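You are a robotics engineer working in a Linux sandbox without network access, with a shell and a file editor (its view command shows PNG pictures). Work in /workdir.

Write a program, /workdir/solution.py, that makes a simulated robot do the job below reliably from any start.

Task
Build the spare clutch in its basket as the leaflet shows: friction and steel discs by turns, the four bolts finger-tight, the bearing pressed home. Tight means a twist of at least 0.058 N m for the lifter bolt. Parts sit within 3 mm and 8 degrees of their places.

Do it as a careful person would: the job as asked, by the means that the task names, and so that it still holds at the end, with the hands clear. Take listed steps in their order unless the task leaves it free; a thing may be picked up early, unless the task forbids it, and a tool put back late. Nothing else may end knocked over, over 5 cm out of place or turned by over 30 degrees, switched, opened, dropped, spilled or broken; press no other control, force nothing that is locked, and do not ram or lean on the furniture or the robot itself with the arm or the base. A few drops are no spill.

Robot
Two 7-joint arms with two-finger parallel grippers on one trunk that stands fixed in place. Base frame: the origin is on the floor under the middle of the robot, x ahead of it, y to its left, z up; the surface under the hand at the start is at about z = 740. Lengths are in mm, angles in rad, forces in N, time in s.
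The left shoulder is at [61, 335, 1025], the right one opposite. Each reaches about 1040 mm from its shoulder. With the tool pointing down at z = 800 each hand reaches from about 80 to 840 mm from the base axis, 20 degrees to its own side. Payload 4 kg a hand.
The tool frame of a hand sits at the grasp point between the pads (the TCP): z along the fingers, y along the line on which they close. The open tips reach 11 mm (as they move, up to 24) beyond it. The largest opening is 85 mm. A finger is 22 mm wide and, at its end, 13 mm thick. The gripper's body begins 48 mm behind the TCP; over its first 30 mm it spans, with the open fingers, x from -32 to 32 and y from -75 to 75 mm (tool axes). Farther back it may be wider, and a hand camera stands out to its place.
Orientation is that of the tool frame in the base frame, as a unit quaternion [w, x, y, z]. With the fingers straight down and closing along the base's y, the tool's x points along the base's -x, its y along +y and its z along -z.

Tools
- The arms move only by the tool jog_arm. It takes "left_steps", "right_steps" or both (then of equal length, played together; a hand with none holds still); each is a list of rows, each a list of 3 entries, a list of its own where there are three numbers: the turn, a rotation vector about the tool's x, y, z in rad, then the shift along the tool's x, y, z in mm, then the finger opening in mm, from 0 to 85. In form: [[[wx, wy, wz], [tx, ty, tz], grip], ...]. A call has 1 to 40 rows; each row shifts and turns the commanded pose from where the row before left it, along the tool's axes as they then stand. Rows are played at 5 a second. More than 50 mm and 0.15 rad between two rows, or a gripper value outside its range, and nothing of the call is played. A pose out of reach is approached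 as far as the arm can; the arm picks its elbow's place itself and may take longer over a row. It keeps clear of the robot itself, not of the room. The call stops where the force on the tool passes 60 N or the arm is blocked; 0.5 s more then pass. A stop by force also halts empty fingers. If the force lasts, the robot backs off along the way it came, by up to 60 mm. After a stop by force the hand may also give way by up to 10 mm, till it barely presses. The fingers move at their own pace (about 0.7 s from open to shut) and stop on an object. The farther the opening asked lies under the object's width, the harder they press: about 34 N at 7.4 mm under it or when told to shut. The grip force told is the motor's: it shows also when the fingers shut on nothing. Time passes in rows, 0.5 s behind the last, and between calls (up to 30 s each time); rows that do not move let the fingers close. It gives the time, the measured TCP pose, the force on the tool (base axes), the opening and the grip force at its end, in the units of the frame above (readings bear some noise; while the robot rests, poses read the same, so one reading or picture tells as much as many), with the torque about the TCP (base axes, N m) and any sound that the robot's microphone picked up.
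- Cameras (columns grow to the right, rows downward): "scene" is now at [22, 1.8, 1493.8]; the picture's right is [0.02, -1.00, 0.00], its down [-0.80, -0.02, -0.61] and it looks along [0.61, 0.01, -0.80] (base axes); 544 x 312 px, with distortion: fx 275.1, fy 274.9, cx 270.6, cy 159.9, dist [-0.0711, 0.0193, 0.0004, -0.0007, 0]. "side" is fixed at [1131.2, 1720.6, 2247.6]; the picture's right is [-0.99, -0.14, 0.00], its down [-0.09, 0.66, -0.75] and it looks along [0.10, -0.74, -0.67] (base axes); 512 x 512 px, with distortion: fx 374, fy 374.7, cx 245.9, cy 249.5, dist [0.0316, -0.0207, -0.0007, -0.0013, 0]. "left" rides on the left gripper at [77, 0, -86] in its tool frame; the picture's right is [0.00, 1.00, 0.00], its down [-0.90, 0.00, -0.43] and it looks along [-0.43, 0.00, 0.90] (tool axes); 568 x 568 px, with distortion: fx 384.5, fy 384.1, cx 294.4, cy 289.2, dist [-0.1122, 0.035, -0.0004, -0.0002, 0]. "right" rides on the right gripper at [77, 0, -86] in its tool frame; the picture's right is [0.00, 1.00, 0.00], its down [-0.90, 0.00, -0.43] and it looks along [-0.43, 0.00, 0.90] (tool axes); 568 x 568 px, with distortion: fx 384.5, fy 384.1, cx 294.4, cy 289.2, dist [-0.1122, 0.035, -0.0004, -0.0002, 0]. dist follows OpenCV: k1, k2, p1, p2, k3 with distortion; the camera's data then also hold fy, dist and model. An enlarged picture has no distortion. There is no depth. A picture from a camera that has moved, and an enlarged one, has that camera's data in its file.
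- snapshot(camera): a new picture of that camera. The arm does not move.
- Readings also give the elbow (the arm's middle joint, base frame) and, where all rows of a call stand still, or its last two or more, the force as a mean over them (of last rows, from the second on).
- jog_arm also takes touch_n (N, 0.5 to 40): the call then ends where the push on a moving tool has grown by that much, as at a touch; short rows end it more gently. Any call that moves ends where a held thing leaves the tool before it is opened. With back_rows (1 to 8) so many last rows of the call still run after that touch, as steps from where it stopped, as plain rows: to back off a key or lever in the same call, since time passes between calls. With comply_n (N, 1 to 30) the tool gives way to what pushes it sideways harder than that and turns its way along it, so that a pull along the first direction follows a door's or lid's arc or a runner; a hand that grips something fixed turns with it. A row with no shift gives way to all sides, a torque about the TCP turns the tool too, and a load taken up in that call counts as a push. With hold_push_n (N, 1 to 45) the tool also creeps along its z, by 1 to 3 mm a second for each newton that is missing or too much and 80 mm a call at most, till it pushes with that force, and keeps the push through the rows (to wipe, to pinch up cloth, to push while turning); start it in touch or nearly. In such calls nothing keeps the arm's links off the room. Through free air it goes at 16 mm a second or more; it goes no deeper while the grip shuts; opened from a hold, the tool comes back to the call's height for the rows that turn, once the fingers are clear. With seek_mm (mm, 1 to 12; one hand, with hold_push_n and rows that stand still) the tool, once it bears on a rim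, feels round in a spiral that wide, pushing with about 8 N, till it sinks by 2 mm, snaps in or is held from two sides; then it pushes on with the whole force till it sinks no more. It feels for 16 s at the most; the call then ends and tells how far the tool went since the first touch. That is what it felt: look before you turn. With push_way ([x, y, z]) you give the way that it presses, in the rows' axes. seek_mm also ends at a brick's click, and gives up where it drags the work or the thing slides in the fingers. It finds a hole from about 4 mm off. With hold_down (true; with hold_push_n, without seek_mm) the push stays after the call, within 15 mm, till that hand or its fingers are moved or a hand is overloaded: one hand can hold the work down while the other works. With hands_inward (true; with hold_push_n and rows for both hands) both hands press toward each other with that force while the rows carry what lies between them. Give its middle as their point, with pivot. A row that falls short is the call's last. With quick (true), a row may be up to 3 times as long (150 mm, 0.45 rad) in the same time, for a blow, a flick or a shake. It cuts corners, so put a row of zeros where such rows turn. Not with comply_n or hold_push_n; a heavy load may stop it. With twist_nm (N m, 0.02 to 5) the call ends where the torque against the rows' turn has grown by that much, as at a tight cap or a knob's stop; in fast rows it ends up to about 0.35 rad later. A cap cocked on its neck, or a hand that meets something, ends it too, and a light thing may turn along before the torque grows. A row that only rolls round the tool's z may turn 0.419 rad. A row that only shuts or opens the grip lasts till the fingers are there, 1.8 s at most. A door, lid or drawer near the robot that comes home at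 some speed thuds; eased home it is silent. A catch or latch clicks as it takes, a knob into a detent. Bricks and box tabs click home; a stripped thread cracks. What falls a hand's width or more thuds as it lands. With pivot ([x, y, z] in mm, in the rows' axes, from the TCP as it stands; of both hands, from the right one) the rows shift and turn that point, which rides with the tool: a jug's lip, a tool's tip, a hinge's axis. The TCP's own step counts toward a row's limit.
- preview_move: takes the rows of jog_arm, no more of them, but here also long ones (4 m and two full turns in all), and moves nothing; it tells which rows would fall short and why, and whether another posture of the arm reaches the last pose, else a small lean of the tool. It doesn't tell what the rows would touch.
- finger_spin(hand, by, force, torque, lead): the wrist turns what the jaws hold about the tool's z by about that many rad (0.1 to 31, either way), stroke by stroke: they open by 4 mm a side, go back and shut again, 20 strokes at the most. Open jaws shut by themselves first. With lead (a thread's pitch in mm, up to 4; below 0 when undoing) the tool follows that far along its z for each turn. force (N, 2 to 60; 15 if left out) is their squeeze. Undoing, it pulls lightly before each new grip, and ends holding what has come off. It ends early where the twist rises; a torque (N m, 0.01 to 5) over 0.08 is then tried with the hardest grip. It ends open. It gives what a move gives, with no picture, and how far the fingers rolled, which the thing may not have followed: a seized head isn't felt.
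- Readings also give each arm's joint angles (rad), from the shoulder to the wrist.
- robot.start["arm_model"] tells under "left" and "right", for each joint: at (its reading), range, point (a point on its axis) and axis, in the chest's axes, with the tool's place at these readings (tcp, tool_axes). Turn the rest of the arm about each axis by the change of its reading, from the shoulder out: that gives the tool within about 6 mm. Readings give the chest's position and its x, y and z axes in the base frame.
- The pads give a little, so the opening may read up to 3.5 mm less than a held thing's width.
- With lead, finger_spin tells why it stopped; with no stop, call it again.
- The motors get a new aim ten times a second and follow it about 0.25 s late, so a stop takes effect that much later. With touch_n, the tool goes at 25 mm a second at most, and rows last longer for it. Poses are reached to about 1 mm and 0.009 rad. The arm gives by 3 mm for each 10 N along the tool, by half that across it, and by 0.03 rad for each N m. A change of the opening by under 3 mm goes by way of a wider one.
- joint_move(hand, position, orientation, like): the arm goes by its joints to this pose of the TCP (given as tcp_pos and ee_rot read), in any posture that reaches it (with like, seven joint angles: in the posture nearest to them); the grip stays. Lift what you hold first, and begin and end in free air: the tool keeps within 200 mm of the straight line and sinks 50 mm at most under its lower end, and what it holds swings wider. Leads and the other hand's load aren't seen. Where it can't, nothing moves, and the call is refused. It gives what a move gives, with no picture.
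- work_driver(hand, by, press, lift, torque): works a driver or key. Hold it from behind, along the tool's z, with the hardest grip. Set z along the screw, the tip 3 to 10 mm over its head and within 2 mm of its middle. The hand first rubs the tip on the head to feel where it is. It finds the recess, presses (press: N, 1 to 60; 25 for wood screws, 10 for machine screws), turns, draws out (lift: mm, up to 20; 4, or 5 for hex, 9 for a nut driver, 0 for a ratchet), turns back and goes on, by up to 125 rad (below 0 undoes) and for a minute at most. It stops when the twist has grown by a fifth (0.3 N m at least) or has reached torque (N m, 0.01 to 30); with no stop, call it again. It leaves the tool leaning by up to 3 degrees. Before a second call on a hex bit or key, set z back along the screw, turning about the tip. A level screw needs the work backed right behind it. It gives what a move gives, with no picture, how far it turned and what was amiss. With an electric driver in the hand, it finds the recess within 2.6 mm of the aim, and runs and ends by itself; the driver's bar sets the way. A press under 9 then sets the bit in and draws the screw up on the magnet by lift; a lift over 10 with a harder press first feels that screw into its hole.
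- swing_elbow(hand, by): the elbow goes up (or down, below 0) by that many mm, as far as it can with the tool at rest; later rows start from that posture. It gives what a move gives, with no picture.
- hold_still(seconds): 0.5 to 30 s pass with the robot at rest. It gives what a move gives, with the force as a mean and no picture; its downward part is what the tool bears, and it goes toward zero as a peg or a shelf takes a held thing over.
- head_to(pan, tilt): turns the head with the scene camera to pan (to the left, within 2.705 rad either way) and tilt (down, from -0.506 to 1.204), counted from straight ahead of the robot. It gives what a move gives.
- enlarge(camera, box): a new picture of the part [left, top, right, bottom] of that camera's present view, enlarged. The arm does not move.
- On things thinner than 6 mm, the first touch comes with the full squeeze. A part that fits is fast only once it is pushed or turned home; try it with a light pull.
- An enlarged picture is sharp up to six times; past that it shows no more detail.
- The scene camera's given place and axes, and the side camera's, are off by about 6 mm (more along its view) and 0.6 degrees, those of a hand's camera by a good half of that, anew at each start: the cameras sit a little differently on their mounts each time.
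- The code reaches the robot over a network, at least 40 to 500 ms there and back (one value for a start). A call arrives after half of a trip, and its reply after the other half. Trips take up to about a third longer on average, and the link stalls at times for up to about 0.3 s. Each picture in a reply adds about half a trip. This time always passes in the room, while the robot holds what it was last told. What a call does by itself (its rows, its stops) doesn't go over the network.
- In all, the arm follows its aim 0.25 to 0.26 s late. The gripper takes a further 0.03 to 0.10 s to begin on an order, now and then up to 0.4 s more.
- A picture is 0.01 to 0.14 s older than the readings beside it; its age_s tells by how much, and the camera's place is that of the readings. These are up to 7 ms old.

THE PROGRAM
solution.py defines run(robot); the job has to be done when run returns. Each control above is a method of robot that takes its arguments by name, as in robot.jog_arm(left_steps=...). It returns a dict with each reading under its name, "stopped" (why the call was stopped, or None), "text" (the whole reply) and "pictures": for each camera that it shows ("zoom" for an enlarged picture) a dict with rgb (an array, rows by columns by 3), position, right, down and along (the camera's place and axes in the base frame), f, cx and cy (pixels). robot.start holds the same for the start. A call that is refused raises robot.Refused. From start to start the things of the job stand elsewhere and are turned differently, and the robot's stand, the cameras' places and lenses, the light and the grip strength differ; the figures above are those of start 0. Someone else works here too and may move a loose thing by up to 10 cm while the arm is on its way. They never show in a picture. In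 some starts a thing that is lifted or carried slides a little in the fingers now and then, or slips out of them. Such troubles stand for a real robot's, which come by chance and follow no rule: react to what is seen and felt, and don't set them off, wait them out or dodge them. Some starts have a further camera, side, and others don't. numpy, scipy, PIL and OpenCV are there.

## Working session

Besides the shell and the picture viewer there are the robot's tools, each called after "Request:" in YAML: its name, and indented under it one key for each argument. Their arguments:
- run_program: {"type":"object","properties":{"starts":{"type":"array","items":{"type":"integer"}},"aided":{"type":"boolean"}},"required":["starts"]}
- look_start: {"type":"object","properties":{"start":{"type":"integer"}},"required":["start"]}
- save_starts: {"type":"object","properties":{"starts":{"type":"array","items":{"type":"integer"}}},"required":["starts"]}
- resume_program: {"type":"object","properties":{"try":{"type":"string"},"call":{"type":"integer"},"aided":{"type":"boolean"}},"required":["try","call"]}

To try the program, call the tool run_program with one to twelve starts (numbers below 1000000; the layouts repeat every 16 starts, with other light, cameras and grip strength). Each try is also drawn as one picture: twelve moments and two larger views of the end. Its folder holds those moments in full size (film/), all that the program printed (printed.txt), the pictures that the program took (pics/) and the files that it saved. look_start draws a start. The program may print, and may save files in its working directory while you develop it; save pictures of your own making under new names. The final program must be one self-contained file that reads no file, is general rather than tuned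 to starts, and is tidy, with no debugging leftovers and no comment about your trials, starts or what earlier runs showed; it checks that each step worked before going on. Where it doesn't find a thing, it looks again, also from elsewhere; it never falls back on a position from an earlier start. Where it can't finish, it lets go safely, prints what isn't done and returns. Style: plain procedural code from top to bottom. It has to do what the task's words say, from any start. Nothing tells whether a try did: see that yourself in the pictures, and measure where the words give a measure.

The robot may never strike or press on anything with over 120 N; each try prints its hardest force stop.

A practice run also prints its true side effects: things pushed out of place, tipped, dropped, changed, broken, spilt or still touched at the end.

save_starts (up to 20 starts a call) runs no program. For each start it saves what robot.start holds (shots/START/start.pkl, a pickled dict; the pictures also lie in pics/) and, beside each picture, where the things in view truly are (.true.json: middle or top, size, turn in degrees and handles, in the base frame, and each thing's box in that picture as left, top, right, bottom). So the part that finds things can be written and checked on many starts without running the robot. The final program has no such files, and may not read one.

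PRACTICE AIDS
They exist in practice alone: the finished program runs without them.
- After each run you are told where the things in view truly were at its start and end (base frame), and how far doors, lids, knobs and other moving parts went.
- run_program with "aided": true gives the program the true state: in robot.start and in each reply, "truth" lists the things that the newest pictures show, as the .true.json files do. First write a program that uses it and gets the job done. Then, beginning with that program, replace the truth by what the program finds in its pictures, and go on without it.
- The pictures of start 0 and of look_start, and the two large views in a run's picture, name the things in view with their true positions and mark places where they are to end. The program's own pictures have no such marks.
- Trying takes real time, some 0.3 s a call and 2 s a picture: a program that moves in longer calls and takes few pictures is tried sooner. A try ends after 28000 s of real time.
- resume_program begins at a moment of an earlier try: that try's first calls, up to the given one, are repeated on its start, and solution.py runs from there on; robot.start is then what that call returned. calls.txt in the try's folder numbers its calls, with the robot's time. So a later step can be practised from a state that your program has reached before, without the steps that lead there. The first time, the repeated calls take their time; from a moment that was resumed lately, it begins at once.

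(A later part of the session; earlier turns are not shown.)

```bash
cd /workdir; cat tools/devtail.py tools/bolttail.py tools/build.sh tools/lg.sh; cat tools/sv.py tools/replay.py
```

```text
# ================= development only
import pickle as _pk, time as _tm, traceback as _tb, io as _io, base64 as _b64, zlib as _zl, builtins as _bi
np.set_printoptions(precision=2,suppress=True,linewidth=200)
_LOG=open('log.txt','w'); _N=[0,0]; TRUTH={}; RESUME=None
_KINDS=dict(BASKET=BASKET,PLATE=PLATE,FRICTION=FRICTION,STEEL=STEEL,CENTRE=CENTRE,CORE=CORE,SPRING=SPRING,LIFTER=LIFTER,BOLT=BOLT,BEARING=BEARING)
def kind(part): return next((k for k,v in _KINDS.items() if v is part),'?')
def log(*a): _bi.print(*a,file=_LOG,flush=True)
_PN=[0]
def print(*a):
    log('PRINT',*a); _PN[0]+=1
    if _PN[0]<6 or str(a[0]).startswith(('Stopped','The clutch','The hand')): _bi.print('%.0f'%state['now']['time_s'],*a)
def ps(P): return '(%.1f %.1f %.1f h%.1f l%.1f)'%(*P[:3,3],heading(P) if P[2,2]>0 else heading(P@DOWN),lean(P))
def pt(P): return '(%.1f %.1f %.1f h%.0f l%.1f)'%(*P[:3,3],heading(P@DOWN),180-lean(P))
_TN=dict(PLATE='four-post',FRICTION='friction',STEEL='steel',CENTRE='centre',CORE='centre',SPRING='spring',LIFTER='lifter plate',BOLT='bolt',BEARING='bearing',BASKET='basket')
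def tr(part,pose):
    c=[t for t in TRUTH.get('last') or [] if _TN[kind(part)] in t['name']]
    if not c: return ''
    m=middle_of(part,pose); t=min(c,key=lambda t:np.linalg.norm(m-t['centre']))
    return 'T[%s z%s y%s t%s]'%(np.round(m-t['centre'],1)[:2],t['foot_top_z'],t['yaw'],t['tilt'])
_call=call
def call(control,**a):
    _N[0]+=1
    try: r=_call(control,**a)
    except Exception as e:
        log('  ',_N[0],control,'EXC',e); raise
    h=a.get('hand') or a.get('camera') or ('left' if 'left_steps' in a else 'right')
    if h in HANDS and control!='enlarge':
        e=''
        if control=='joint_move': e=' e%s'%(np.array(r[h+'_tcp_pos'])-a['position']).round(1)+(' DQ%.2f'%np.abs(angles_of(h)-a['like']).max() if np.abs(angles_of(h)-a['like']).max()>0.1 else '')
        log('    %d %.0f %s %s %s w%.1f/%.0f F%s%s %s %s %s'%(_N[0],r['time_s'],{'jog_arm':'jog','joint_move':'jm'}.get(control,control),h[0],pt(tool_pose(h)),r[h+'_grip_width'],r[h+'_grasp_force'],np.array(r[h+'_force']).round(0).astype(int),e,('STOP '+r['stopped'][:130].split(';')[0]) if r['stopped'] else '',('HEARD %s'%r['heard']) if r.get('heard') else '',('rolled %s/%s M%s'%(r.get('fingers rolled'),r.get('strokes'),r[h+'_moment'])) if control=='finger_spin' else ''))
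        if 'hold_push_n' in a or (control=='finger_spin' and r['stopped']): log('    EXTRA',{k:v for k,v in r.items() if k not in state['robot'].start and k not in('text','pictures','truth')},r['stopped'])
    T=r.get('truth')
    if T: TRUTH['last']=T['things'] if isinstance(T,dict) else T
    if 'pictures' in r and r['pictures']: TRUTH['pic']=r['pictures']
    return r
class _P(_pk.Pickler):
    def persistent_id(s,o):
        if isinstance(o,dict):
            if 'image' in o and 'lens' in o: return 'view'
            for k,v in _KINDS.items():
                if v is o: return k
        if o is state.get('robot'): return 'view'
class _U(_pk.Unpickler):
    def persistent_load(s,k): return _KINDS.get(k)
def dumps(o):
    b=_io.BytesIO(); _P(b,4).dump(o); return b.getvalue()
def loads(b): return _U(_io.BytesIO(b)).load()
def small_state():
    s={k:v for k,v in state.items() if k not in('now','whole')}
    s['now']={k:v for k,v in state['now'].items() if k not in('pictures','truth','text','arm_model')}
    s['whole']={h:dict(state['whole'][h],rgb=np.zeros(state['whole'][h]['rgb'].shape[:2]+(0,))) for h in HANDS}
    return s
_picture_of=picture_of
def picture_of(hand,point,radius):
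    v=_picture_of(hand,point,radius); _N[1]+=1; v['n']=_N[1]
    p=dict(TRUTH['pic']['zoom']); rgb=p.pop('rgb'); cv2.imwrite('v%03d.png'%_N[1],rgb[:,:,::-1],[cv2.IMWRITE_PNG_COMPRESSION,1])
    open('v%03d.pkl'%_N[1],'wb').write(dumps(dict(pic=p,hand=hand,tool=v['tool'],opening=v['opening'],point=point,radius=radius,truth=TRUTH.get('last'),state=small_state(),by=[f.name for f in _tb.extract_stack() if f.name not in('w','picture_of')][-3:])))
    log('    %d pic v%03d'%(_N[0],_N[1])); return v
_DEPTH=[0]; _RET=[]; _POS=[0]; _QUIET=[0]
def _wrap(name,before=None,after=None,top=False,quiet=False):
    f=globals().get(name)
    if f is None: return
    def w(*a,**k):
        outer=top and _DEPTH[0]==0
        if outer:
            _POS[0]+=1
            if _POS[0]<=len(_RET): return _RET[_POS[0]-1]
            if name not in('survey','look','follow','locate_basket'):
                open('ck%04d.pkl'%_N[0],'wb').write(dumps((small_state(),_RET,_N)))
                log('== call %d t%.0f cpu%.0f %s %s'%(_N[0],state['now']['time_s'],_tm.process_time(),name,kind(a[0]) if name=='install' else ''))
        if before and not _QUIET[0]: log('  '+name,before(*a,**k))
        _DEPTH[0]+=top; _QUIET[0]+=quiet
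        try: r=f(*a,**k)
        except Trouble as e:
            if not getattr(e,'seen',0): e.seen=1; log('  TROUBLE in',name,e)
            raise
        finally: _DEPTH[0]-=top; _QUIET[0]-=quiet
        if after and not _QUIET[0]: log('  '+name,'->',after(r,*a,**k))
        if outer: _RET.append(r)
        return r
    globals()[name]=w
def _g(grip): return 'w%.0f c%.1f'%(grip['width'],grip['cost'])
_wrap('calibrate',after=lambda r,h:(h,ps(state['bench']),state['mount'][h][:3,3],state['bias'][h]),top=True)
_wrap('solve_mount',after=lambda r,*a:'%s %.2f'%(ps(r[1]),r[2]))
_wrap('locate_basket',after=lambda r,*a:ps(r['pose']),top=True)
_wrap('survey',top=True)
_wrap('notice',quiet=True,after=lambda r,v,*a,**k:' '.join('%s%s%.2f'%(kind(t['part'])[:3],ps(t['pose']),t['merit']) for t in state['things'] if t['views'][0] is v)+' | %d'%len(state['things'])+' hints '+' '.join('%s(%.0f %.0f)%.2f'%(kind(t['part'])[:3],*t['pose'][:2,3],t['merit']) for t in state['hints'] if t['views'][0] is v))
_wrap('find',after=lambda r,p,*a,**k:'%s %s %s'%(kind(p),ps(r['pose']),tr(p,r['pose'])))
_wrap('closer',quiet=True,after=lambda r,p,*a,**k:'%s %s %.2f %s'%(kind(p),ps(r[0]),r[1],tr(p,r[0])))
_wrap('best_turn',quiet=True,after=lambda r,p,*a,**k:'%s %s %.2f %s'%(kind(p),ps(r[0]),r[1],tr(p,r[0])))
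_wrap('refine',after=lambda r,p,q,*a,**k:'%s %s from %s %.2f %s'%(kind(p),ps(r[0]),ps(q),r[1],tr(p,r[0])))
_wrap('likeness',after=lambda r,p,*a,**k:'%s %.2f'%(kind(p),r))
_wrap('choose_grip',after=lambda r,t,*a,**k:'%s %s %s'%(r[0],_g(r[1]),pt(t['pose']@r[2])))
_HS=[]
_fit_edges=fit_edges
def fit_edges(*a,**k):
    r=_fit_edges(*a,**k); _HS.append(r); del _HS[:-40]; return r
def _hb(h,v): _HS.clear(); return ps(v['tool']@state['held'][h]['in hand'])
def _ha(r,h,v):
    P=v['tool']@state['held'][h]['in hand']; return '%s %s %s'%(ps(P),' '.join('%s%.2f'%(np.r_[m[:3],np.degrees(m[3:6])].round(1),s[0]) for m,s in _HS[:2]+sorted(_HS[2:],key=lambda f:-f[1][0])[:1]),tr(state['held'][h]['part'],P))
_wrap('check_hold',before=_hb,after=_ha)
_wrap('pick',after=lambda r,*a,**k:r)
_wrap('set_down'); _wrap('line_up',after=lambda r,*a:pt(r))
_wrap('hunt',quiet=True,after=lambda r,p,*a,**k:'%s %s %.2f %s'%(kind(p),ps(r[0]),r[1],tr(p,r[0])) if r[0] is not None else None)
_wrap('put_aside',before=lambda h:h)
_wrap('seated',after=lambda r,p,b,o,*a,**k:('%s %s seat %s in=%s %s'%(kind(p),ps(r['pose']),ps(b['pose']@o),in_seat(p,r['pose'],b['pose']@o),tr(p,r['pose'])) if r else None))
for _n in ('install','tighten','true_up','press_home','final_check'): _wrap(_n,top=True)
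for _n in ('travel','recover','close_in','size_up'): _wrap(_n)
_wrap('look',top=True); _wrap('follow',top=True)
_begin=begin
def begin(robot):
    if RESUME is None: return _begin(robot)
    s,ret,n=loads(_zl.decompress(_b64.b64decode(RESUME)))
    state.update(s); state['robot']=robot; state['built']=[t for t in state['built'] if t['part'] is not CORE]
    state['now'].update({k:v for k,v in robot.start.items()}); _RET[:]=ret; _N[:]=n
_run=run
def run(robot):
    try: _run(robot)
    except Exception: log(_tb.format_exc()); _bi.print(_tb.format_exc()[-600:])
    log('END',state['now']['time_s'],state['now'].get('hardest press of base, trunk or arm so far'),'cpu',_tm.process_time())

# ================= bolt harness, development only
_RNG=[]; _DROP=[0]
def _rng():
    if not _RNG:
        seed=int(abs(state['robot'].start['left_tcp_pos'][0]*1000+state['robot'].start['right_tcp_pos'][1]*10)); _RNG.extend([np.random.default_rng(seed),seed%3==0]); log('SUBSET',_RNG[1])
    return _RNG[0]
_install=install
def install(part,base,offset):
    if part is FRICTION or part is STEEL: return None
    _DROP[0]=_rng().random()<dict(BOLT=0.3 if _RNG[1] else 1,SPRING=0.25,BEARING=0.5).get(kind(part),0); t0=state['now']['time_s']
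    try: r=_install(part,base,offset)
    except Trouble as e:
        log('RESULT',kind(part),'FAILED',e); raise
    log('RESULT',kind(part),'ok %.0f s'%(state['now']['time_s']-t0)); return r
_set_down=set_down
def set_down(hand,base,offset):
    if not _DROP[0]: return _set_down(hand,base,offset)
    _DROP[0]=0; R=_RNG[0]; held=state['held'][hand]; part=held['part']; offsets=offset@turns_of(part)
    tools=base['pose']@offsets@inverse(held['in hand']); goal=tools[seating_efforts(hand,part,held['grip'],tools,obstacles(hand)).argmin()]
    top=above_all(goal,load_balls(hand)); here=state['aim'][hand]; way=here[:3,3]-top[:3,3]; way[2]=0; u=R.random(); L=np.linalg.norm(way)
    if u<0.4 or L<130: mode='pick'; rise(hand,R.uniform(25,65))
    else: mode='mid'; travel(hand,shift(*way/L*R.uniform(105,L))@top)
    jog(hand,opening=opening_of(hand)+10); jog(hand,opening=0)
    log('DROP',kind(part),mode,pt(tool_pose(hand))); raise Trouble('dropped by the harness')
_tighten,_true_up,_press_home=tighten,true_up,press_home
def tighten(*a): return _tighten(*a) if _RNG[1] else 0
def true_up(*a): return _true_up(*a) if _RNG[1] else 0
def _mz(hand):
    return np.mean([call('hold_still',seconds=0.5)[hand+'_moment'][2] for _ in range(7)])
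def press_home(bearing,lifter):
    if not _RNG[1]: return
    _press_home(bearing,lifter)
    for k,bolt in enumerate([t for t in state['built'] if t['part'] is BOLT][:3]):
        hand,grip,hold=choose_grip(bolt,BOLT['grips'][:1]); v=hover(hand,bolt,grip,hold,55); follow(lifter,v)
        pose,_=best_turn(BOLT,bolt['pose'],[v],(0.5,0.5,0.5,0.01,0.01,0.2)); bolt['pose']=upright(pose,bolt['pose'][2,3])
        hand,grip,hold=choose_grip(bolt,BOLT['grips'][:1]); travel(hand,lifted(bolt['pose']@hold,30)); close_in(hand,bolt['pose']@hold)
        out=['zero %.3f'%_mz(hand),tr(BOLT,bolt['pose'])]; shut_on(hand,grip); way=1 if k==0 else -1
        for step in range(7):
            out.append('%.1f:%.3f'%(heading(tool_pose(hand)@DOWN),_mz(hand)))
            jog(hand,state['aim'][hand]@turn('z',way*2.5))
        let_go(hand,20); rise(hand,50); picture_of(hand,middle_of(BOLT,bolt['pose']),55)
        log('TWIST','tighter' if way>0 else 'looser',*out,tr(BOLT,bolt['pose']))
#!/bin/sh
cd /workdir; cat src/[1-8]*.py "$@" > solution.py; python -m py_compile solution.py
#!/bin/sh
# lg.sh run fromcall tocall
awk -v a=$2 -v b=$3 '{ if ($1 ~ /^[0-9]+$/) n=$1; if ($1=="==") n=$3+0.5; if (n>=a && n<=b) print }' /workdir/runs/$1/log.txt | grep -v "likeness" | sed 's/stopped in row/row/; s/the force on the tool changed by as much as was asked/touch/; s/ (left hand)//; s/ (right hand)//; s/^  *//' | cut -c1-${4:-190}
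"""sv.py cols size run:n ... -> out/a.png ; held part drawn if suffix h"""
import sys,cv2,numpy as np; sys.path.insert(0,'/workdir/tools'); import dbg
cols,size=int(sys.argv[1]),int(sys.argv[2]); ims=[]; m=None; run=None
for a in sys.argv[3:]:
    if ':' in a: run,a=a.split(':')
    if a[-1] in 'hb':
        m=m or dbg.load(); v=dbg.V(m,run,int(a[:-1])); it=[]
        H=m.state['held'].get(v['hand'])
        if a[-1]=='h' and H: it=[(H['part']['shape'],v['tool']@H['in hand'])]
        if a[-1]=='b': it=[(t['part']['shape'],t['pose']) for t in m.state['built'][-1:]]
        im=dbg.draw(m,v,it,size/v['image'].shape[0])
    else: im=cv2.imread('/workdir/runs/%s/v%03d.png'%(run,int(a)))
    im=cv2.resize(im,(size,size),interpolation=cv2.INTER_AREA); cv2.putText(im,run[-7:]+':'+a,(3,14),0,0.45,(0,255,255),1); ims.append(im)
dbg.sheet(ims,'a',cols)
"""offline replays from a saved view's state"""
import sys,pickle,numpy as np; sys.path.insert(0,'/workdir/tools'); import dbg
m=dbg.load(); S=m.state
class Robot:
    class Refused(Exception): pass
    def __init__(s): s.r=S['now']; s.r['stopped']=None; s.w=0; s.verbose=True
    def put(s,h,P,q): s.r[h+'_tcp_pos']=P[:3,3].copy(); s.r[h+'_ee_rot']=np.roll(m.Rotation.from_matrix(P[:3,:3]).as_quat(),1); s.r[h+'_joint angles']=q; return s.r
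    def joint_move(s,hand,position,orientation,like):
        P=m.shift(*position); P[:3,:3]=m.Rotation.from_quat(np.roll(orientation,-1)).as_matrix()
        q0=m.angles_of(hand); T,pl,_=m.arm_at(hand,np.linspace(q0,like,30)); p=T[:,:3,3]; d=p[-1]-p[0]; u=np.clip((p-p[0])@d/(d@d+1e-9),0,1)
        if s.verbose: print('   jm',hand,dbg.ps(m,P),'dq',(like-q0).round(1),'q',np.round(like,1),'off %.0f sink %.0f'%(np.linalg.norm(p-p[0]-u[:,None]*d,axis=1).max(),min(p[0,2],p[-1,2])-p[:,2].min()))
        return s.put(hand,P,np.array(like))
    def jog_arm(s,left_steps=None,right_steps=None,**k):
        h='left' if left_steps else 'right'; P=m.lifted(m.tool_pose(h),0); P[:3,3]-=S['bias'][h]
        for w,t,g in left_steps or right_steps: P=P@m.screw([*t,*w])
        s.r[h+'_grip_width']=g if g>0 else s.w
        q,ok=m.postures(h,P)
        if s.verbose: print('   jog',h,dbg.ps(m,P),ok[0])
        return s.put(h,P,q[0])
    def hold_still(s,**k): return s.r
def at(run,n):
    v=dbg.V(m,run,n); S['robot']=Robot(); S.setdefault('barred',{h:[] for h in m.HANDS}); return v
def take(thing,grips,seat=None):
    h,g,hold=m.choose_grip(thing,grips,seat); R=S['robot']; P=thing['pose']@hold
    print('grip',h,'w%.0f c%.1f tau %.0f'%(g['width'],g['cost'],180-m.lean(g['tool'])),dbg.ps(m,P))
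    R.put(h,P,m.postures(h,P)[0][0]); S['aim'][h]=P; R.w=R.r[h+'_grip_width']=g['width']; S['grip'][h]=0; S['release']=g['opening']; S['active']=h
    m.forget(thing); S['held'][h]={'part':thing['part'],'grip':g,'in hand':m.inverse(g['tool'])}
    return h
```

```bash
cd /workdir; for s in 64 65 66 67 70 72 74 76 78 86 88 102; do echo "#### $s (layout $((s%16)))"; grep -n "PRINT\|TROUBLE\|DROP\|RESULT\|SUBSET\|^END" runs/023_start$s/log.txt | grep -v "ok \|dropped by the harness" | cut -c1-130 | head -28; done
```

```text
#### 64 (layout 0)
58:SUBSET False
357:DROP BOLT mid (580.9 -95.2 878.8 h151 l0.2)
476:DROP BOLT mid (507.4 -308.5 890.9 h166 l0.3)
659:  TROUBLE in set_down the bolt does not go into its seat
660:PRINT Trying again: the bolt does not go into its seat.
685:  TROUBLE in close_in the fingers have met something
686:PRINT Trying again: the fingers have met something.
702:  TROUBLE in size_up the bolt is not where it was
703:PRINT Trying again: the bolt is not where it was.
721:  TROUBLE in close_in the fingers have met something
722:PRINT Trying again: the fingers have met something.
822:  TROUBLE in close_in the fingers have met something
823:PRINT Trying again: the fingers have met something.
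858:  TROUBLE in close_in the fingers have met something
859:PRINT Trying again: the fingers have met something.
878:  TROUBLE in close_in the fingers have met something
879:PRINT Trying again: the fingers have met something.
948:  TROUBLE in close_in the fingers have met something
949:PRINT Trying again: the fingers have met something.
1202:  TROUBLE in choose_grip no hand can get at the bolt
1203:  TROUBLE in choose_grip no hand can get at the bolt
1204:PRINT Trying again: no hand can get at the bolt.
1274:  TROUBLE in close_in the fingers have met something
1275:PRINT Trying again: the fingers have met something.
1364:  TROUBLE in choose_grip no hand can get at the bolt
1365:  TROUBLE in choose_grip no hand can get at the bolt
1366:PRINT Trying again: no hand can get at the bolt.
1381:  TROUBLE in install the bolt could not be put in
#### 65 (layout 1)
60:SUBSET False
154:  TROUBLE in size_up the spring is not where it was
155:PRINT Trying again: the spring is not where it was.
181:DROP SPRING mid (516.5 -51.8 877.7 h-150 l11.7)
250:DROP SPRING mid (663.7 -252.5 882.3 h-46 l0.2)
497:  TROUBLE in find no spring is to be seen
498:RESULT SPRING FAILED no spring is to be seen
499:PRINT Stopped: no spring is to be seen. Not done: springs set, lifter plate set, bolts set, bolts tight, bearing pressed home.
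501:END 793.0 None cpu 259.914987617
#### 66 (layout 2)
58:SUBSET False
164:DROP SPRING mid (338.5 9.4 877.6 h-120 l0.1)
248:DROP SPRING mid (384.1 -210.5 881.7 h150 l0.1)
497:  TROUBLE in find no spring is to be seen
498:RESULT SPRING FAILED no spring is to be seen
499:PRINT Stopped: no spring is to be seen. Not done: springs set, lifter plate set, bolts set, bolts tight, bearing pressed home.
501:END 790.5 None cpu 249.438213619
#### 67 (layout 3)
58:SUBSET False
158:  TROUBLE in pick the fingers hold 0 mm instead of 18 mm
159:PRINT Trying again: the fingers hold 0 mm instead of 18 mm.
226:DROP SPRING pick (760.7 -339.7 823.1 h-36 l12.0)
330:  TROUBLE in travel the right arm was stopped on its way (stopped (right hand): the held thing left the tool; the commanded po
331:PRINT Trying again: the right arm was stopped on its way (stopped (right hand): the held thing left the tool; the commanded po
378:  TROUBLE in travel the right hand was stopped as it rose (stopped in row 6 (right hand): the held thing left the tool; the co
379:PRINT Trying again: the right hand was stopped as it rose (stopped in row 6 (right hand): the held thing left the tool; the co
487:DROP BOLT mid (471.4 -305.0 878.9 h-151 l0.2)
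551:DROP BOLT pick (560.1 -435.1 829.1 h-121 l0.2)
615:DROP BOLT mid (490.1 -110.6 891.6 h-136 l0.3)
908:  TROUBLE in find no bolt is to be seen
909:RESULT BOLT FAILED no bolt is to be seen
910:PRINT Stopped: no bolt is to be seen. Not done: bolts set, bolts tight, bearing pressed home.
912:END 1400.2 None cpu 414.634368696
#### 70 (layout 6)
58:SUBSET False
162:DROP SPRING pick (475.0 -107.7 820.9 h-136 l0.1)
390:  TROUBLE in travel the right arm was stopped on its way (stopped (right hand): the held thing left the tool; the commanded po
391:PRINT Trying again: the right arm was stopped on its way (stopped (right hand): the held thing left the tool; the commanded po
462:DROP BOLT pick (514.0 -270.8 832.9 h147 l0.1)
527:DROP BOLT mid (538.1 -140.5 890.8 h-180 l0.1)
605:DROP BOLT pick (684.0 -366.1 812.5 h81 l0.2)
672:DROP BOLT mid (647.4 -221.8 890.8 h-107 l0.2)
736:  TROUBLE in travel the right arm was stopped on its way (stopped (right hand): the held thing left the tool; the commanded po
737:PRINT Trying again: the right arm was stopped on its way (stopped (right hand): the held thing left the tool; the commanded po
780:PRINT The clutch is built.
782:END 1166.4 None cpu 300.176761935
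#### 72 (layout 8)
58:SUBSET False
120:  TROUBLE in pick the fingers hold 0 mm instead of 26 mm
121:PRINT Trying again: the fingers hold 0 mm instead of 26 mm.
270:DROP SPRING mid (695.8 -187.2 882.4 h-59 l0.3)
297:  TROUBLE in travel the right arm was stopped on its way (stopped (right hand): the held thing left the tool; the commanded po
298:PRINT Trying again: the right arm was stopped on its way (stopped (right hand): the held thing left the tool; the commanded po
525:  TROUBLE in find no spring is to be seen
526:RESULT SPRING FAILED no spring is to be seen
527:PRINT Stopped: no spring is to be seen. Not done: springs set, lifter plate set, bolts set, bolts tight, bearing pressed home.
529:END 876.3 None cpu 284.683867394
#### 74 (layout 10)
58:SUBSET False
203:DROP SPRING pick (259.0 -225.7 815.5 h-177 l24.3)
395:DROP BOLT mid (321.3 -196.1 878.3 h163 l11.9)
463:  TROUBLE in travel the right arm was stopped on its way (stopped (right hand): the arm was blocked (upper arm on something ou
464:PRINT Trying again: the right arm was stopped on its way (stopped (right hand): the arm was blocked (upper arm on something ou
531:  TROUBLE in travel there is no clear way for the right arm
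532:PRINT Trying again: there is no clear way for the right arm.
601:  TROUBLE in travel the right arm was stopped on its way (stopped (right hand): the arm was blocked (upper arm on something ou
602:PRINT Trying again: the right arm was stopped on its way (stopped (right hand): the arm was blocked (upper arm on something ou
620:  TROUBLE in choose_grip no hand can get at the bolt
706:DROP BEARING mid (414.9 -230.4 878.0 h174 l0.1)
751:PRINT The clutch is built.
753:END 1206.7 66 N cpu 274.849238244
#### 76 (layout 12)
60:SUBSET False
205:DROP SPRING pick (758.1 -269.4 851.4 h61 l0.1)
314:DROP SPRING mid (609.4 -459.7 882.4 h-46 l0.1)
430:DROP BOLT mid (507.2 -157.8 878.8 h-46 l0.2)
471:  TROUBLE in travel the right arm was stopped on its way (stopped (right hand): the held thing left the tool; the commanded po
472:PRINT Trying again: the right arm was stopped on its way (stopped (right hand): the held thing left the tool; the commanded po
550:DROP BOLT mid (510.2 -118.1 892.4 h-133 l0.0)
630:DROP BOLT mid (570.1 -256.6 890.7 h-42 l0.3)
658:  TROUBLE in travel the right arm was stopped on its way (stopped (right hand): the held thing left the tool; the commanded po
659:PRINT Trying again: the right arm was stopped on its way (stopped (right hand): the held thing left the tool; the commanded po
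874:  TROUBLE in find no bolt is to be seen
875:RESULT BOLT FAILED no bolt is to be seen
876:PRINT Stopped: no bolt is to be seen. Not done: bolts set, bolts tight, bearing pressed home.
878:END 1375.8 None cpu 406.345049705
#### 78 (layout 14)
58:SUBSET True
81:  TROUBLE in travel the right hand was stopped as it rose (stopped in row 6 (right hand): the held thing left the tool; the com
82:PRINT Trying again: the right hand was stopped as it rose (stopped in row 6 (right hand): the held thing left the tool; the com
190:DROP SPRING mid (586.2 -113.8 879.4 h-121 l0.1)
373:  TROUBLE in travel the right arm was stopped on its way (stopped (right hand): the held thing left the tool; the commanded po
374:PRINT Trying again: the right arm was stopped on its way (stopped (right hand): the held thing left the tool; the commanded po
645:  TROUBLE in tighten a bolt does not come tight
646:PRINT Stopped: a bolt does not come tight. Not done: bolts tight, bearing pressed home.
648:END 1028.2 None cpu 187.039998706
#### 86 (layout 6)
59:SUBSET True
282:DROP SPRING pick (555.0 -518.6 835.8 h-87 l0.0)
526:  TROUBLE in pick the fingers hold 0 mm instead of 10 mm
527:PRINT Trying again: the fingers hold 0 mm instead of 10 mm.
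555:DROP BOLT mid (590.5 -227.9 894.4 h92 l81.9)
578:  TROUBLE in pick the fingers hold 0 mm instead of 10 mm
579:PRINT Trying again: the fingers hold 0 mm instead of 10 mm.
711:  TROUBLE in tighten a bolt does not come tight
712:PRINT Stopped: a bolt does not come tight. Not done: bolts tight, bearing pressed home.
714:END 1275.2 None cpu 212.279653392
#### 88 (layout 8)
58:SUBSET False
115:  TROUBLE in size_up the clutch centre is not where it was
116:PRINT Trying again: the clutch centre is not where it was.
259:DROP SPRING mid (673.6 -125.7 882.5 h-121 l0.1)
352:  TROUBLE in choose_grip no hand can get at the lifter plate
442:DROP BOLT pick (603.8 -221.8 826.2 h119 l12.0)
507:DROP BOLT mid (607.9 -74.1 889.8 h-122 l11.8)
550:  TROUBLE in travel there is no clear way for the right arm
551:PRINT Going elsewhere: there is no clear way for the right arm.
552:  TROUBLE in travel there is no clear way for the right arm
553:PRINT Going elsewhere: there is no clear way for the right arm.
554:  TROUBLE in travel there is no clear way for the right arm
555:PRINT Going elsewhere: there is no clear way for the right arm.
556:  TROUBLE in travel there is no clear way for the right arm
557:PRINT Going elsewhere: there is no clear way for the right arm.
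558:  TROUBLE in travel there is no clear way for the right arm
559:PRINT Going elsewhere: there is no clear way for the right arm.
561:RESULT BOLT FAILED the right hand cannot be brought there
562:PRINT Stopped: the right hand cannot be brought there. Not done: bolts set, bolts tight, bearing pressed home.
563:  TROUBLE in travel there is no clear way for the right arm
564:PRINT Going elsewhere: there is no clear way for the right arm.
565:  TROUBLE in travel there is no clear way for the right arm
566:PRINT Going elsewhere: there is no clear way for the right arm.
567:  TROUBLE in travel there is no clear way for the right arm
568:PRINT Going elsewhere: there is no clear way for the right arm.
569:  TROUBLE in travel there is no clear way for the right arm
570:PRINT Going elsewhere: there is no clear way for the right arm.
571:  TROUBLE in travel there is no clear way for the right arm
#### 102 (layout 6)
58:SUBSET False
152:  TROUBLE in size_up the spring is not where it was
153:PRINT Trying again: the spring is not where it was.
415:DROP BOLT mid (548.7 -196.7 878.3 h-149 l0.2)
479:DROP BOLT pick (617.9 -315.9 833.6 h-115 l0.2)
543:DROP BOLT pick (618.2 -316.4 811.4 h-135 l0.1)
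608:DROP BOLT mid (610.3 -192.4 891.6 h-79 l0.1)
670:  TROUBLE in pick the fingers hold 0 mm instead of 27 mm
671:PRINT Trying again: the fingers hold 0 mm instead of 27 mm.
714:PRINT The clutch is built.
716:END 938.6 None cpu 237.105855292
```

```bash
cd /workdir; sed -n 500,580p runs/023_start88/log.txt | grep -v likeness | cut -c1-220; ls runs/023_start88 | grep -v "^v\|^ck" | head
```

```text
    289 720 jm r (602.9 -229.6 777.5 h-131 l11.9) w24.2/0 F[0 0 0] e[-0.2  0.6 -0.8]   
    290 721 jog r (602.9 -229.8 777.6 h-131 l11.9) w9.8/40 F[0 0 0]   
  pick -> right
    291 723 jog r (602.8 -230.9 834.9 h-131 l11.9) w9.8/40 F[0 0 0]   
    292 725 jm r (608.3 -73.4 890.5 h-122 l11.9) w9.8/40 F[1 0 0] e[0.1 0.5 0.1]   
    293 726 jog r (607.9 -74.1 889.8 h-122 l11.8) w19.9/0 F[ 0 -1  0]  HEARD thud 
    294 727 jog r (607.9 -74.1 889.8 h-122 l11.8) w0.0/32 F[0 0 0]   
DROP BOLT mid (607.9 -74.1 889.8 h-122 l11.8)
PRINT Trying again: dropped by the harness.
    295 728 hold_still r (607.9 -74.1 889.8 h-122 l11.8) w0.0/32 F[0 0 0]   
    296 730 jog r (607.9 -74.1 889.8 h-122 l11.8) w23.9/0 F[ 0 -1  1]   
    297 733 jm r (607.1 -69.1 1035.7 h-75 l0.0) w23.9/0 F[ 0 -1 -1] e[ 0.5  0.2 -0. ]   
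    298 pic v082
  notice -> BOL(550.9 -69.6 748.0 h-32.4 l97.3)0.92 | 9 hints 
    299 738 jm r (580.2 -89.3 888.4 h-45 l0.3) w23.9/0 F[-1  0  0] e[ 0.  -0.3 -0.9]   
    300 pic v083
  notice -> BOL(551.4 -70.6 744.8 h1.1 l77.8)0.89 | 9 hints 
    301 748 jm r (550.3 -64.4 862.5 h150 l10.1) w23.9/0 F[-1  0  1] e[ 0.  -0.4 -0.6]   
    302 pic v084
  closer -> BOLT (551.4 -70.0 747.1 h-33.1 l98.5) 0.62 T[[-0.1  0.1] z[736.0, 757.0] y-108.0 t98]
  find -> BOLT (551.4 -70.0 747.1 h-33.1 l98.5) T[[-0.1  0.1] z[736.0, 757.0] y-108.0 t98]
  choose_grip -> right w10 c13.0 (580.0 -72.4 765.6 h175 l8.5)
    303 753 jm r (580.4 -72.1 817.8 h175 l8.5) w23.9/0 F[1 0 0] e[ 0.4  0.3 -0.8]   
    304 pic v085
  best_turn -> BOLT (551.4 -69.7 747.8 h-33.2 l98.2) 0.65 T[[-0.1  0.3] z[736.0, 757.0] y-108.0 t98]
  choose_grip -> right w10 c13.0 (579.9 -72.3 766.4 h175 l8.2)
    305 756 jm r (579.9 -72.3 817.7 h175 l8.0) w23.9/0 F[-1  0  0] e[-0.   0.  -0.9]   
    306 758 jog r (581.0 -72.2 772.1 h175 l8.0) w23.9/0 F[ 0  1 -1]   
    307 760 jog r (579.5 -73.0 765.2 h175 l8.0) w23.9/0 F[0 0 0] STOP stopped in row 7 (right hand): the force on the tool changed by as much as was asked  
    308 762 jog r (578.7 -73.0 765.5 h175 l8.2) w9.8/39 F[0 0 0]   
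  pick -> right
    309 764 jog r (579.9 -71.4 825.7 h175 l8.2) w9.8/40 F[1 0 0]   
    310 766 jm r (579.6 -73.6 885.7 h175 l8.2) w9.8/40 F[0 1 0] e[ 0.1 -0.6  0.5]   
    311 774 jm r (588.6 15.1 875.9 h148 l89.9) w9.8/40 F[0 1 0] e[ 0.   0.5 -0.6]   
    312 776 jm r (597.0 102.7 876.7 h148 l90.1) w9.8/40 F[ 0  0 -1] e[-0.6  0.4 -1.1]   
    313 pic v086
  check_hold (615.3 91.4 852.1 h148.3 l0.1)
  check_hold -> (617.1 89.7 849.6 h148.9 l6.0) [-0.6  0.3 -1.3  0.1 -0.5 -0.8]0.55 [-0.5  0.4 -1.3  0.  -0.2 -0.7]0.47 [-2.7  0.3 -0.1  0.6  5.9 -0.5]0.75 T[[ 0.2 -1.6] z[851.0, 874.0] y-90.0 t5]
  refine -> LIFTER (634.6 71.0 815.4 h-0.5 l0.0) from (634.3 71.2 815.4 h-1.8 l0.0) 0.77 T[[-0.4 -0. ] z[814.0, 826.0] y-1.0 t2]
    314 779 jog r (597.3 103.2 881.8 h148 l89.8) w9.8/40 F[-1 -1  0]   
    315 781 jm r (597.6 101.5 882.4 h149 l84.1) w9.8/40 F[-1  0  0] e[-0.2  0.3 -0.1]   
    316 pic v087
  check_hold (615.5 90.6 852.9 h149.7 l0.1)
  check_hold -> (614.2 90.8 852.5 h149.8 l0.6) [-0.5  0.3 -0.9  0.1 -0.5 -0.2]0.76 [-0.4  0.2 -0.7 -0.  -0.2 -0.5]0.56 [-0.3  0.1 -0.7 -0.  -0.3 -0.7]0.58 T[[-0.7 -1.2] z[854.0, 876.0] y-89.0 t2]
  refine -> LIFTER (634.3 71.1 815.3 h0.4 l0.0) from (634.6 71.0 815.4 h-0.5 l0.0) 0.94 T[[-0.7  0.1] z[814.0, 826.0] y-1.0 t2]
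  line_up -> (598.0 100.6 846.8 h149 l84.7)
    317 782 jm r (598.3 100.5 859.7 h149 l84.6) w9.8/40 F[0 0 0] e[ 0.3 -0.1  0.3]   
    318 785 jog r (597.1 101.2 848.2 h149 l84.6) w9.8/39 F[ 1 -1  0]   
    319 786 jog r (596.9 101.7 848.7 h149 l84.6) w17.7/0 F[0 0 0]   
    320 787 jog r (596.8 101.1 865.3 h149 l84.6) w17.7/0 F[0 0 0]   
  TROUBLE in travel there is no clear way for the right arm
PRINT Going elsewhere: there is no clear way for the right arm.
  TROUBLE in travel there is no clear way for the right arm
PRINT Going elsewhere: there is no clear way for the right arm.
  TROUBLE in travel there is no clear way for the right arm
PRINT Going elsewhere: there is no clear way for the right arm.
  TROUBLE in travel there is no clear way for the right arm
PRINT Going elsewhere: there is no clear way for the right arm.
  TROUBLE in travel there is no clear way for the right arm
PRINT Going elsewhere: there is no clear way for the right arm.
  TROUBLE in look the right hand cannot be brought there
RESULT BOLT FAILED the right hand cannot be brought there
PRINT Stopped: the right hand cannot be brought there. Not done: bolts set, bolts tight, bearing pressed home.
  TROUBLE in travel there is no clear way for the right arm
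PRINT Going elsewhere: there is no clear way for the right arm.
  TROUBLE in travel there is no clear way for the right arm
PRINT Going elsewhere: there is no clear way for the right arm.
  TROUBLE in travel there is no clear way for the right arm
PRINT Going elsewhere: there is no clear way for the right arm.
  TROUBLE in travel there is no clear way for the right arm
PRINT Going elsewhere: there is no clear way for the right arm.
  TROUBLE in travel there is no clear way for the right arm
PRINT Going elsewhere: there is no clear way for the right arm.
PRINT The hand is not back at rest: the right hand cannot be brought there.
END 787.3 None cpu 217.641081385
calls.txt
film
film.png
log.txt
pics
printed.txt
solution.py
```

```bash
cd /workdir; sed -n 595,724p runs/023_start64/log.txt | grep -v likeness | cut -c1-200
```

```text
  line_up -> (512.7 27.0 848.8 h77 l68.3)
    344 1033 jm r (512.5 27.8 870.1 h78 l69.6) w10.1/39 F[-1 -1 12] e[0.7 0.8 8.8]   
    345 1035 jog r (512.5 27.6 870.4 h78 l69.3) w10.1/39 F[1 0 0] STOP stopped in row 3 (right hand): the force on the tool changed by as much as was asked  
    346 1052 jog r (509.7 25.7 870.0 h78 l68.7) w10.1/39 F[ 1 -1  4]   
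    EXTRA {'left_mean force': [-0.02, 0.03, -0.05], 'right_mean force': [-0.15, -0.43, 4.08], "right joints allow a turn about the tool's z of": [4.538, -3.665], 'the right tool went since the first t
    347 1054 jog r (508.1 27.0 883.6 h78 l68.4) w10.1/38 F[ 0  0 -4]   
    348 1055 jm r (513.3 26.9 884.7 h77 l68.3) w10.1/38 F[ 0  0 -5] e[ 0.6 -0.1 -0. ]   
    349 pic v096
  check_hold (515.8 41.4 852.7 h76.0 l0.0)
  check_hold -> (515.6 41.0 852.8 h76.0 l0.2) [ 0.1  0.1 -0.5 -0.  -0.   0.2]0.63 [ 0.   0.1 -0.5  0.  -0.1  0.2]0.60 [ 0.   0.1 -0.5 -0.   0.1  0.2]0.58 T[[-0.4  1.9] z[852.0, 876.0] y137.0 t8]
  refine -> LIFTER (534.7 22.8 815.0 h0.3 l0.0) from (534.7 22.8 815.0 h1.2 l0.0) 0.27 T[[  7.7 -41.2] z[842.0, 861.0] y57.0 t8]
  line_up -> (512.8 27.5 848.6 h77 l68.3)
    350 1058 jm r (513.7 27.1 870.0 h78 l69.3) w10.1/39 F[-2 -1 10] e[0.9 0.5 8.8]   
    351 1059 jog r (512.7 27.2 870.3 h77 l69.0) w10.1/38 F[-1  0  0] STOP stopped in row 4 (right hand): the force on the tool changed by as much as was asked  
    352 1061 jog r (512.6 26.7 885.2 h78 l68.2) w10.1/38 F[ 0  0 -3]   
    353 1062 jm r (512.8 27.0 883.8 h78 l68.3) w10.1/39 F[-1  0 -4] e[-0.  -0.5 -0.8]   
    354 pic v097
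  check_hold (515.2 41.0 851.9 h76.1 l0.1)
  check_hold -> (515.8 40.6 852.0 h76.4 l0.8) [ 0.1 -0.4 -0.4  0.  -0.2 -0.7]0.61 [ 0.  -0.4 -0.3 -0.   0.  -0.7]0.60 [-0.  -0.4 -0.3  0.   0.  -0.7]0.60 T[[-0.3  1.6] z[852.0, 875.0] y137.0 t7]
  refine -> LIFTER (534.6 22.9 815.0 h1.1 l0.0) from (534.7 22.8 815.0 h1.2 l0.0) 0.32 T[[  6.6 -40.1] z[842.0, 860.0] y56.0 t7]
  line_up -> (512.4 28.1 848.6 h77 l68.2)
    355 1064 jm r (515.0 29.8 869.9 h77 l69.2) w10.1/39 F[-1 -3 10] e[1.3 0.5 8.7]   
    356 1066 jog r (515.1 30.1 870.2 h77 l69.0) w10.1/38 F[1 1 0] STOP stopped in row 4 (right hand): the force on the tool changed by as much as was asked  
    357 1083 jog r (510.7 28.0 870.1 h76 l68.6) w10.1/39 F[-1 -3  4]   
    EXTRA {'left_mean force': [0.01, -0.04, 0.05], 'right_mean force': [-0.16, -0.15, 4.09], "right joints allow a turn about the tool's z of": [4.363, -3.665], 'the right tool went since the first to
    358 1085 jog r (509.5 29.8 883.3 h77 l68.1) w10.1/38 F[-1  0 -3]   
    359 1086 jm r (512.1 28.3 884.0 h77 l68.2) w10.1/38 F[-1  0 -5] e[-0.4  0.2 -0.6]   
    360 pic v098
  check_hold (514.7 41.9 852.1 h76.1 l0.0)
  check_hold -> (514.5 39.5 851.9 h76.8 l1.4) [ 0.1  0.2 -0.3  0.   0.   0.2]0.49 [ 0.1  0.1 -0.4 -0.  -0.2  0.3]0.49 [ 1.2 -0.1 -2.7 -0.4 -1.4 -0.6]0.65 T[[-1.6 -0.7] z[852.0, 875.0] y137.0 t7]
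  refine -> LIFTER (534.4 22.9 815.0 h1.0 l0.0) from (534.6 22.9 815.0 h1.1 l0.0) 0.32 T[[  6.4 -40.1] z[843.0, 860.0] y54.0 t7]
  line_up -> (512.8 31.2 849.2 h76 l66.8)
    361 1090 jm r (512.6 33.3 870.0 h76 l67.9) w10.1/38 F[-1 -2 10] e[1.  0.9 8.3]   
    362 1091 jog r (512.4 33.5 870.2 h76 l67.8) w10.1/38 F[ 1  0 -2] STOP stopped in row 4 (right hand): the force on the tool changed by as much as was asked  
    363 1092 jog r (511.8 33.5 886.1 h75 l67.0) w10.1/38 F[ 0  0 -4]   
    364 1094 jm r (512.4 31.5 884.9 h75 l66.9) w10.1/39 F[-1  0 -3] e[-0.4  0.3 -0.2]   
    365 pic v099
  check_hold (514.6 42.0 852.5 h75.8 l0.1)
  check_hold -> (514.5 42.2 852.3 h75.7 l0.7) [ 0.1  0.1 -0.   0.  -0.6  0.1]0.50 [ 0.   0.1 -0.   0.  -0.7  0.2]0.49 [-1.   0.   4.6  0.2 10.  -0. ]0.55 T[[-1.5  0.1] z[853.0, 875.0] y136.0 t6]
  refine -> LIFTER (534.6 22.9 815.2 h0.1 l0.0) from (534.4 22.9 815.0 h1.0 l0.0) 0.28 T[[  5.6 -42.1] z[844.0, 860.0] y51.0 t6]
  line_up -> (513.0 31.3 849.5 h76 l66.2)
    366 1098 jm r (512.9 31.1 870.5 h76 l67.1) w10.1/38 F[-2 -1 10] e[1.1 1.  8.5]   
    367 1099 jog r (512.3 30.2 870.5 h76 l66.9) w10.1/38 F[-1 -1  0] STOP stopped in row 4 (right hand): the force on the tool changed by as much as was asked  
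    368 1117 jog r (508.6 29.6 870.5 h77 l66.6) w10.1/38 F[ 0 -3  5]   
    EXTRA {'left_mean force': [-0.03, 0.03, 0.04], 'right_mean force': [-0.28, -0.31, 4.05], "right joints allow a turn about the tool's z of": [4.363, -3.491], 'the right tool went since the first to
    369 1118 jog r (507.5 30.9 883.4 h76 l66.2) w10.1/38 F[-1  1 -4]   
    370 1120 jm r (512.5 31.8 885.1 h76 l66.3) w10.1/38 F[ 0  0 -4] e[-0.5  0.5 -0.3]   
    371 pic v100
  check_hold (514.6 42.2 852.4 h76.0 l0.2)
  check_hold -> (515.2 42.7 853.1 h75.7 l8.7) [-0.1 -0.   0.2  0.1  0.1 -0.4]0.45 [-0.  -0.1  0.2  0.   0.  -0.4]0.46 [-0.9  0.1  4.2  0.9  8.6 -1.3]0.59 T[[-0.7  2.3] z[852.0, 875.0] y136.0 t6]
  refine -> LIFTER (534.5 22.9 815.0 h1.1 l0.0) from (534.4 22.9 815.0 h1.0 l0.0) 0.23 T[[  7.5 -42.2] z[844.0, 860.0] y55.0 t6]
    372 1124 jm r (512.3 25.8 881.8 h75 l75.0) w10.1/38 F[ 0  0 -3] e[ 0.2 -0.2 -0.9]   
    373 pic v101
  check_hold (515.2 41.5 851.8 h75.9 l0.1)
  check_hold -> (514.8 42.1 853.1 h76.1 l6.6) [-0.   0.1 -0.1 -0.1  0.1  0.4]0.42 [-0.1  0.  -0.1 -0.1 -0.7  0.8]0.48 [-1.4 -0.1  2.9 -0.4  6.5  1.5]0.57 T[[0.4 4.1] z[851.0, 874.0] y137.0 t6]
  refine -> LIFTER (534.5 22.9 815.1 h1.2 l0.0) from (534.4 22.9 815.0 h1.0 l0.0) 0.22 T[[  8.5 -39.1] z[843.0, 858.0] y56.0 t6]
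    374 1128 jm r (511.5 22.8 895.2 h76 l81.2) w10.1/38 F[ 0 -1 -4] e[ 0.5  0.2 -0.3]   
    375 pic v102
  check_hold (515.4 41.8 868.4 h76.2 l0.2)
  check_hold -> (515.1 41.6 868.4 h76.1 l0.6) [ 0.1  0.1 -0.1 -0.   0.4  0.3]0.52 [-0.1  0.1 -0.1 -0.   0.6  0.3]0.49 [ 0.6 -0.  -1.3 -0.2 -2.6  0.8]0.59 T[[0.2 4.7] z[866.0, 889.0] y137.0 t5]
  refine -> LIFTER (534.5 22.9 814.9 h0.9 l0.0) from (534.4 22.9 815.0 h1.0 l0.0) 0.39 T[[  8.5 -37.1] z[859.0, 873.0] y56.0 t5]
  line_up -> (511.1 22.7 843.4 h76 l81.7)
    376 1132 jm r (513.2 22.5 866.5 h77 l82.9) w10.1/38 F[-3 -1 14] e[ 0.8  1.  10.5] DQ0.10   
    377 1134 jog r (512.9 22.8 865.9 h77 l83.3) w10.1/38 F[ 1  0 -3] STOP stopped in row 4 (right hand): the force on the tool changed by as much as was asked  
  TROUBLE in set_down the bolt does not go into its seat
PRINT Trying again: the bolt does not go into its seat.
    378 1136 hold_still r (513.0 22.7 866.0 h77 l83.3) w10.1/38 F[-1  0 -3]   
  put_aside right
    379 1139 jog r (512.7 22.7 897.7 h77 l83.2) w10.1/38 F[ 1  0 -4]   
    380 1146 jm r (488.3 -79.8 889.8 h96 l8.8) w10.1/38 F[ 0  0 -4] e[-0.2 -0.4  0.2]   
    381 1148 jm r (468.2 -181.7 843.5 h96 l8.5) w9.8/37 F[ 0 -1 19] e[ 4.1 -0.2 12.1]   
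    382 1150 jog r (468.7 -182.3 841.7 h96 l8.5) w9.8/37 F[ 0 -1 -1] STOP stopped in row 3 (right hand): the force on the tool changed by as much as was asked  
    383 1151 jog r (468.7 -181.8 841.8 h96 l8.5) w24.2/0 F[0 0 0]   
    384 1154 jm r (468.7 -186.9 1034.9 h90 l0.0) w24.2/0 F[ 0 -1  0] e[ 0.  -0.1 -0.5]   
    385 pic v103
  notice -> CEN(472.0 -224.6 740.8 h1.3 l0.0)0.93 BOL(506.3 -293.7 761.7 h-29.9 l177.0)0.86 | 9 hints 
    386 1158 jm r (520.1 -270.8 893.9 h60 l0.0) w24.2/0 F[ 0 -1 -1] e[ 0.  -0.3  0.2]   
    387 pic v104
  notice ->  | 8 hints BOL(506 -304)0.76
    388 1170 jm r (496.4 -313.4 866.6 h-135 l9.9) w24.2/0 F[ 0  0 -1] e[ 0.3 -0.2 -0.2]   
    389 pic v105
  closer -> BOLT (507.4 -308.6 740.9 h111.4 l68.9) 0.56 T[[-0.7  1.3] z[736.0, 755.0] y-179.0 t71]
  find -> BOLT (507.4 -308.6 740.9 h111.4 l68.9) T[[-0.7  1.3] z[736.0, 755.0] y-179.0 t71]
  choose_grip -> right w10 c-2.5 (507.2 -289.4 770.6 h91 l13.1)
    390 1182 jm r (506.8 -289.1 818.9 h90 l13.0) w24.2/0 F[-1 -1 -1] e[-0.4  0.3 -0.6]   
    391 pic v106
  best_turn -> BOLT (507.4 -308.4 742.0 h124.6 l70.9) 0.63 T[[-0.8  1.7] z[736.0, 755.0] y-179.0 t71]
  choose_grip -> right w10 c-2.5 (507.1 -288.1 771.0 h91 l11.1)
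    392 1185 jm r (506.9 -287.6 819.2 h91 l10.9) w24.2/0 F[0 0 0] e[-0.2  0.5 -0.3]   
    393 1188 jog r (506.9 -288.4 780.5 h91 l11.0) w24.2/0 F[0 0 2] STOP stopped in row 10 (right hand): the force on the tool changed by as much as was asked  
  TROUBLE in close_in the fingers have met something
PRINT Trying again: the fingers have met something.
    394 1190 jog r (506.4 -288.0 820.4 h91 l11.1) w24.2/0 F[0 0 0]   
    395 1193 jm r (506.8 -293.1 1035.5 h90 l0.1) w24.2/0 F[ 0  0 -1] e[-0.1  0.3  0.1]   
    396 pic v107
  notice -> CEN(471.4 -223.1 740.5 h60.3 l0.0)0.85 BOL(423.5 -396.8 740.3 h30.3 l0.0)1.05 BOL(507.3 -304.5 761.5 h-30.0 l178.6)0.83 | 9 hints BOL(422 -245)0.53
    397 1199 jm r (436.0 -373.9 893.6 h60 l0.3) w24.2/0 F[ 0 -1  0] e[-0.7 -0.1 -0. ]   
    398 pic v108
  notice -> BOL(423.4 -396.4 740.3 h32.0 l0.0)1.13 | 9 hints 
    399 1210 jm r (414.5 -405.5 866.5 h-135 l10.1) w24.2/0 F[0 0 0] e[ 0.5  0.3 -0.6]   
    400 pic v109
  closer -> BOLT (423.5 -396.5 740.3 h33.8 l0.1) 0.78 T[[-0.5  0.5] z[740.0, 761.0] y94.0 t0]
  find -> BOLT (423.5 -396.5 740.3 h33.8 l0.1) T[[-0.5  0.5] z[740.0, 761.0] y94.0 t0]
  choose_grip -> right w10 c0.0 (423.5 -396.4 778.1 h-146 l0.1)
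    401 1216 jm r (423.4 -396.6 823.2 h-146 l0.1) w24.2/0 F[1 0 0] e[-0.1 -0.2  0.1]   
    402 pic v110
  best_turn -> BOLT (423.4 -396.5 740.3 h33.9 l0.1) 0.00 T[[-70.6  62.6] z[737.0, 756.0] y-139.0 t94]
  TROUBLE in size_up the bolt is not where it was
PRINT Trying again: the bolt is not where it was.
    403 1221 jm r (425.4 -392.1 1035.8 h-120 l0.3) w24.2/0 F[0 1 1] e[-0.5  0.2  0.4]   
    404 pic v111
  notice -> BOL(507.3 -308.6 743.0 h94.2 l74.8)0.92 BOL(500.6 -465.0 748.3 h132.3 l99.4)0.88 | 9 hints 
    405 1226 jm r (507.0 -324.6 888.4 h-90 l0.0) w24.2/0 F[0 0 1] e[ 0.1  0.2 -0. ]   
    406 pic v112
  notice -> BOL(507.8 -309.2 741.2 h121.7 l73.1)0.98 | 9 hints 
    407 1237 jm r (504.0 -285.8 860.1 h105 l10.1) w24.2/0 F[-1  0  0] e[-0.2  0.3 -0.2]   
    408 pic v113
  closer -> BOLT (507.8 -309.0 742.2 h117.4 l73.4) 0.53 T[[-0.5  1.2] z[736.0, 755.0] y-179.0 t71]
  find -> BOLT (507.8 -309.0 742.2 h117.4 l73.4) T[[-0.5  1.2] z[736.0, 755.0] y-179.0 t71]
  choose_grip -> right w10 c-8.8 (507.1 -284.3 766.6 h92 l0.4)
    409 1243 jm r (507.0 -284.2 819.0 h92 l0.5) w24.2/0 F[-1  0  0] e[-0.1  0.1 -0.5]   
    410 pic v114
  best_turn -> BOLT (507.7 -308.1 742.1 h131.2 l70.5) 0.61 T[[-0.5  2. ] z[736.0, 755.0] y-179.0 t71]
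  choose_grip -> right w10 c-2.5 (507.3 -288.0 771.3 h91 l11.5)
    411 1247 jm r (507.7 -288.5 819.8 h91 l11.7) w24.2/0 F[-1  0  0] e[ 0.4 -0.5  0.3] DQ0.27   
    412 1250 jog r (507.4 -288.5 780.5 h91 l11.7) w24.2/0 F[ 0 -1  1] STOP stopped in row 10 (right hand): the force on the tool changed by as much as was asked  
  TROUBLE in close_in the fingers have met something
PRINT Trying again: the fingers have met something.
    413 1252 jog r (507.3 -288.3 820.5 h91 l11.7) w24.2/0 F[0 0 0]   
    414 1255 jm r (505.8 -293.3 1035.2 h75 l0.2) w24.2/0 F[0 0 0] e[-0.3  0.  -0.2]   
```

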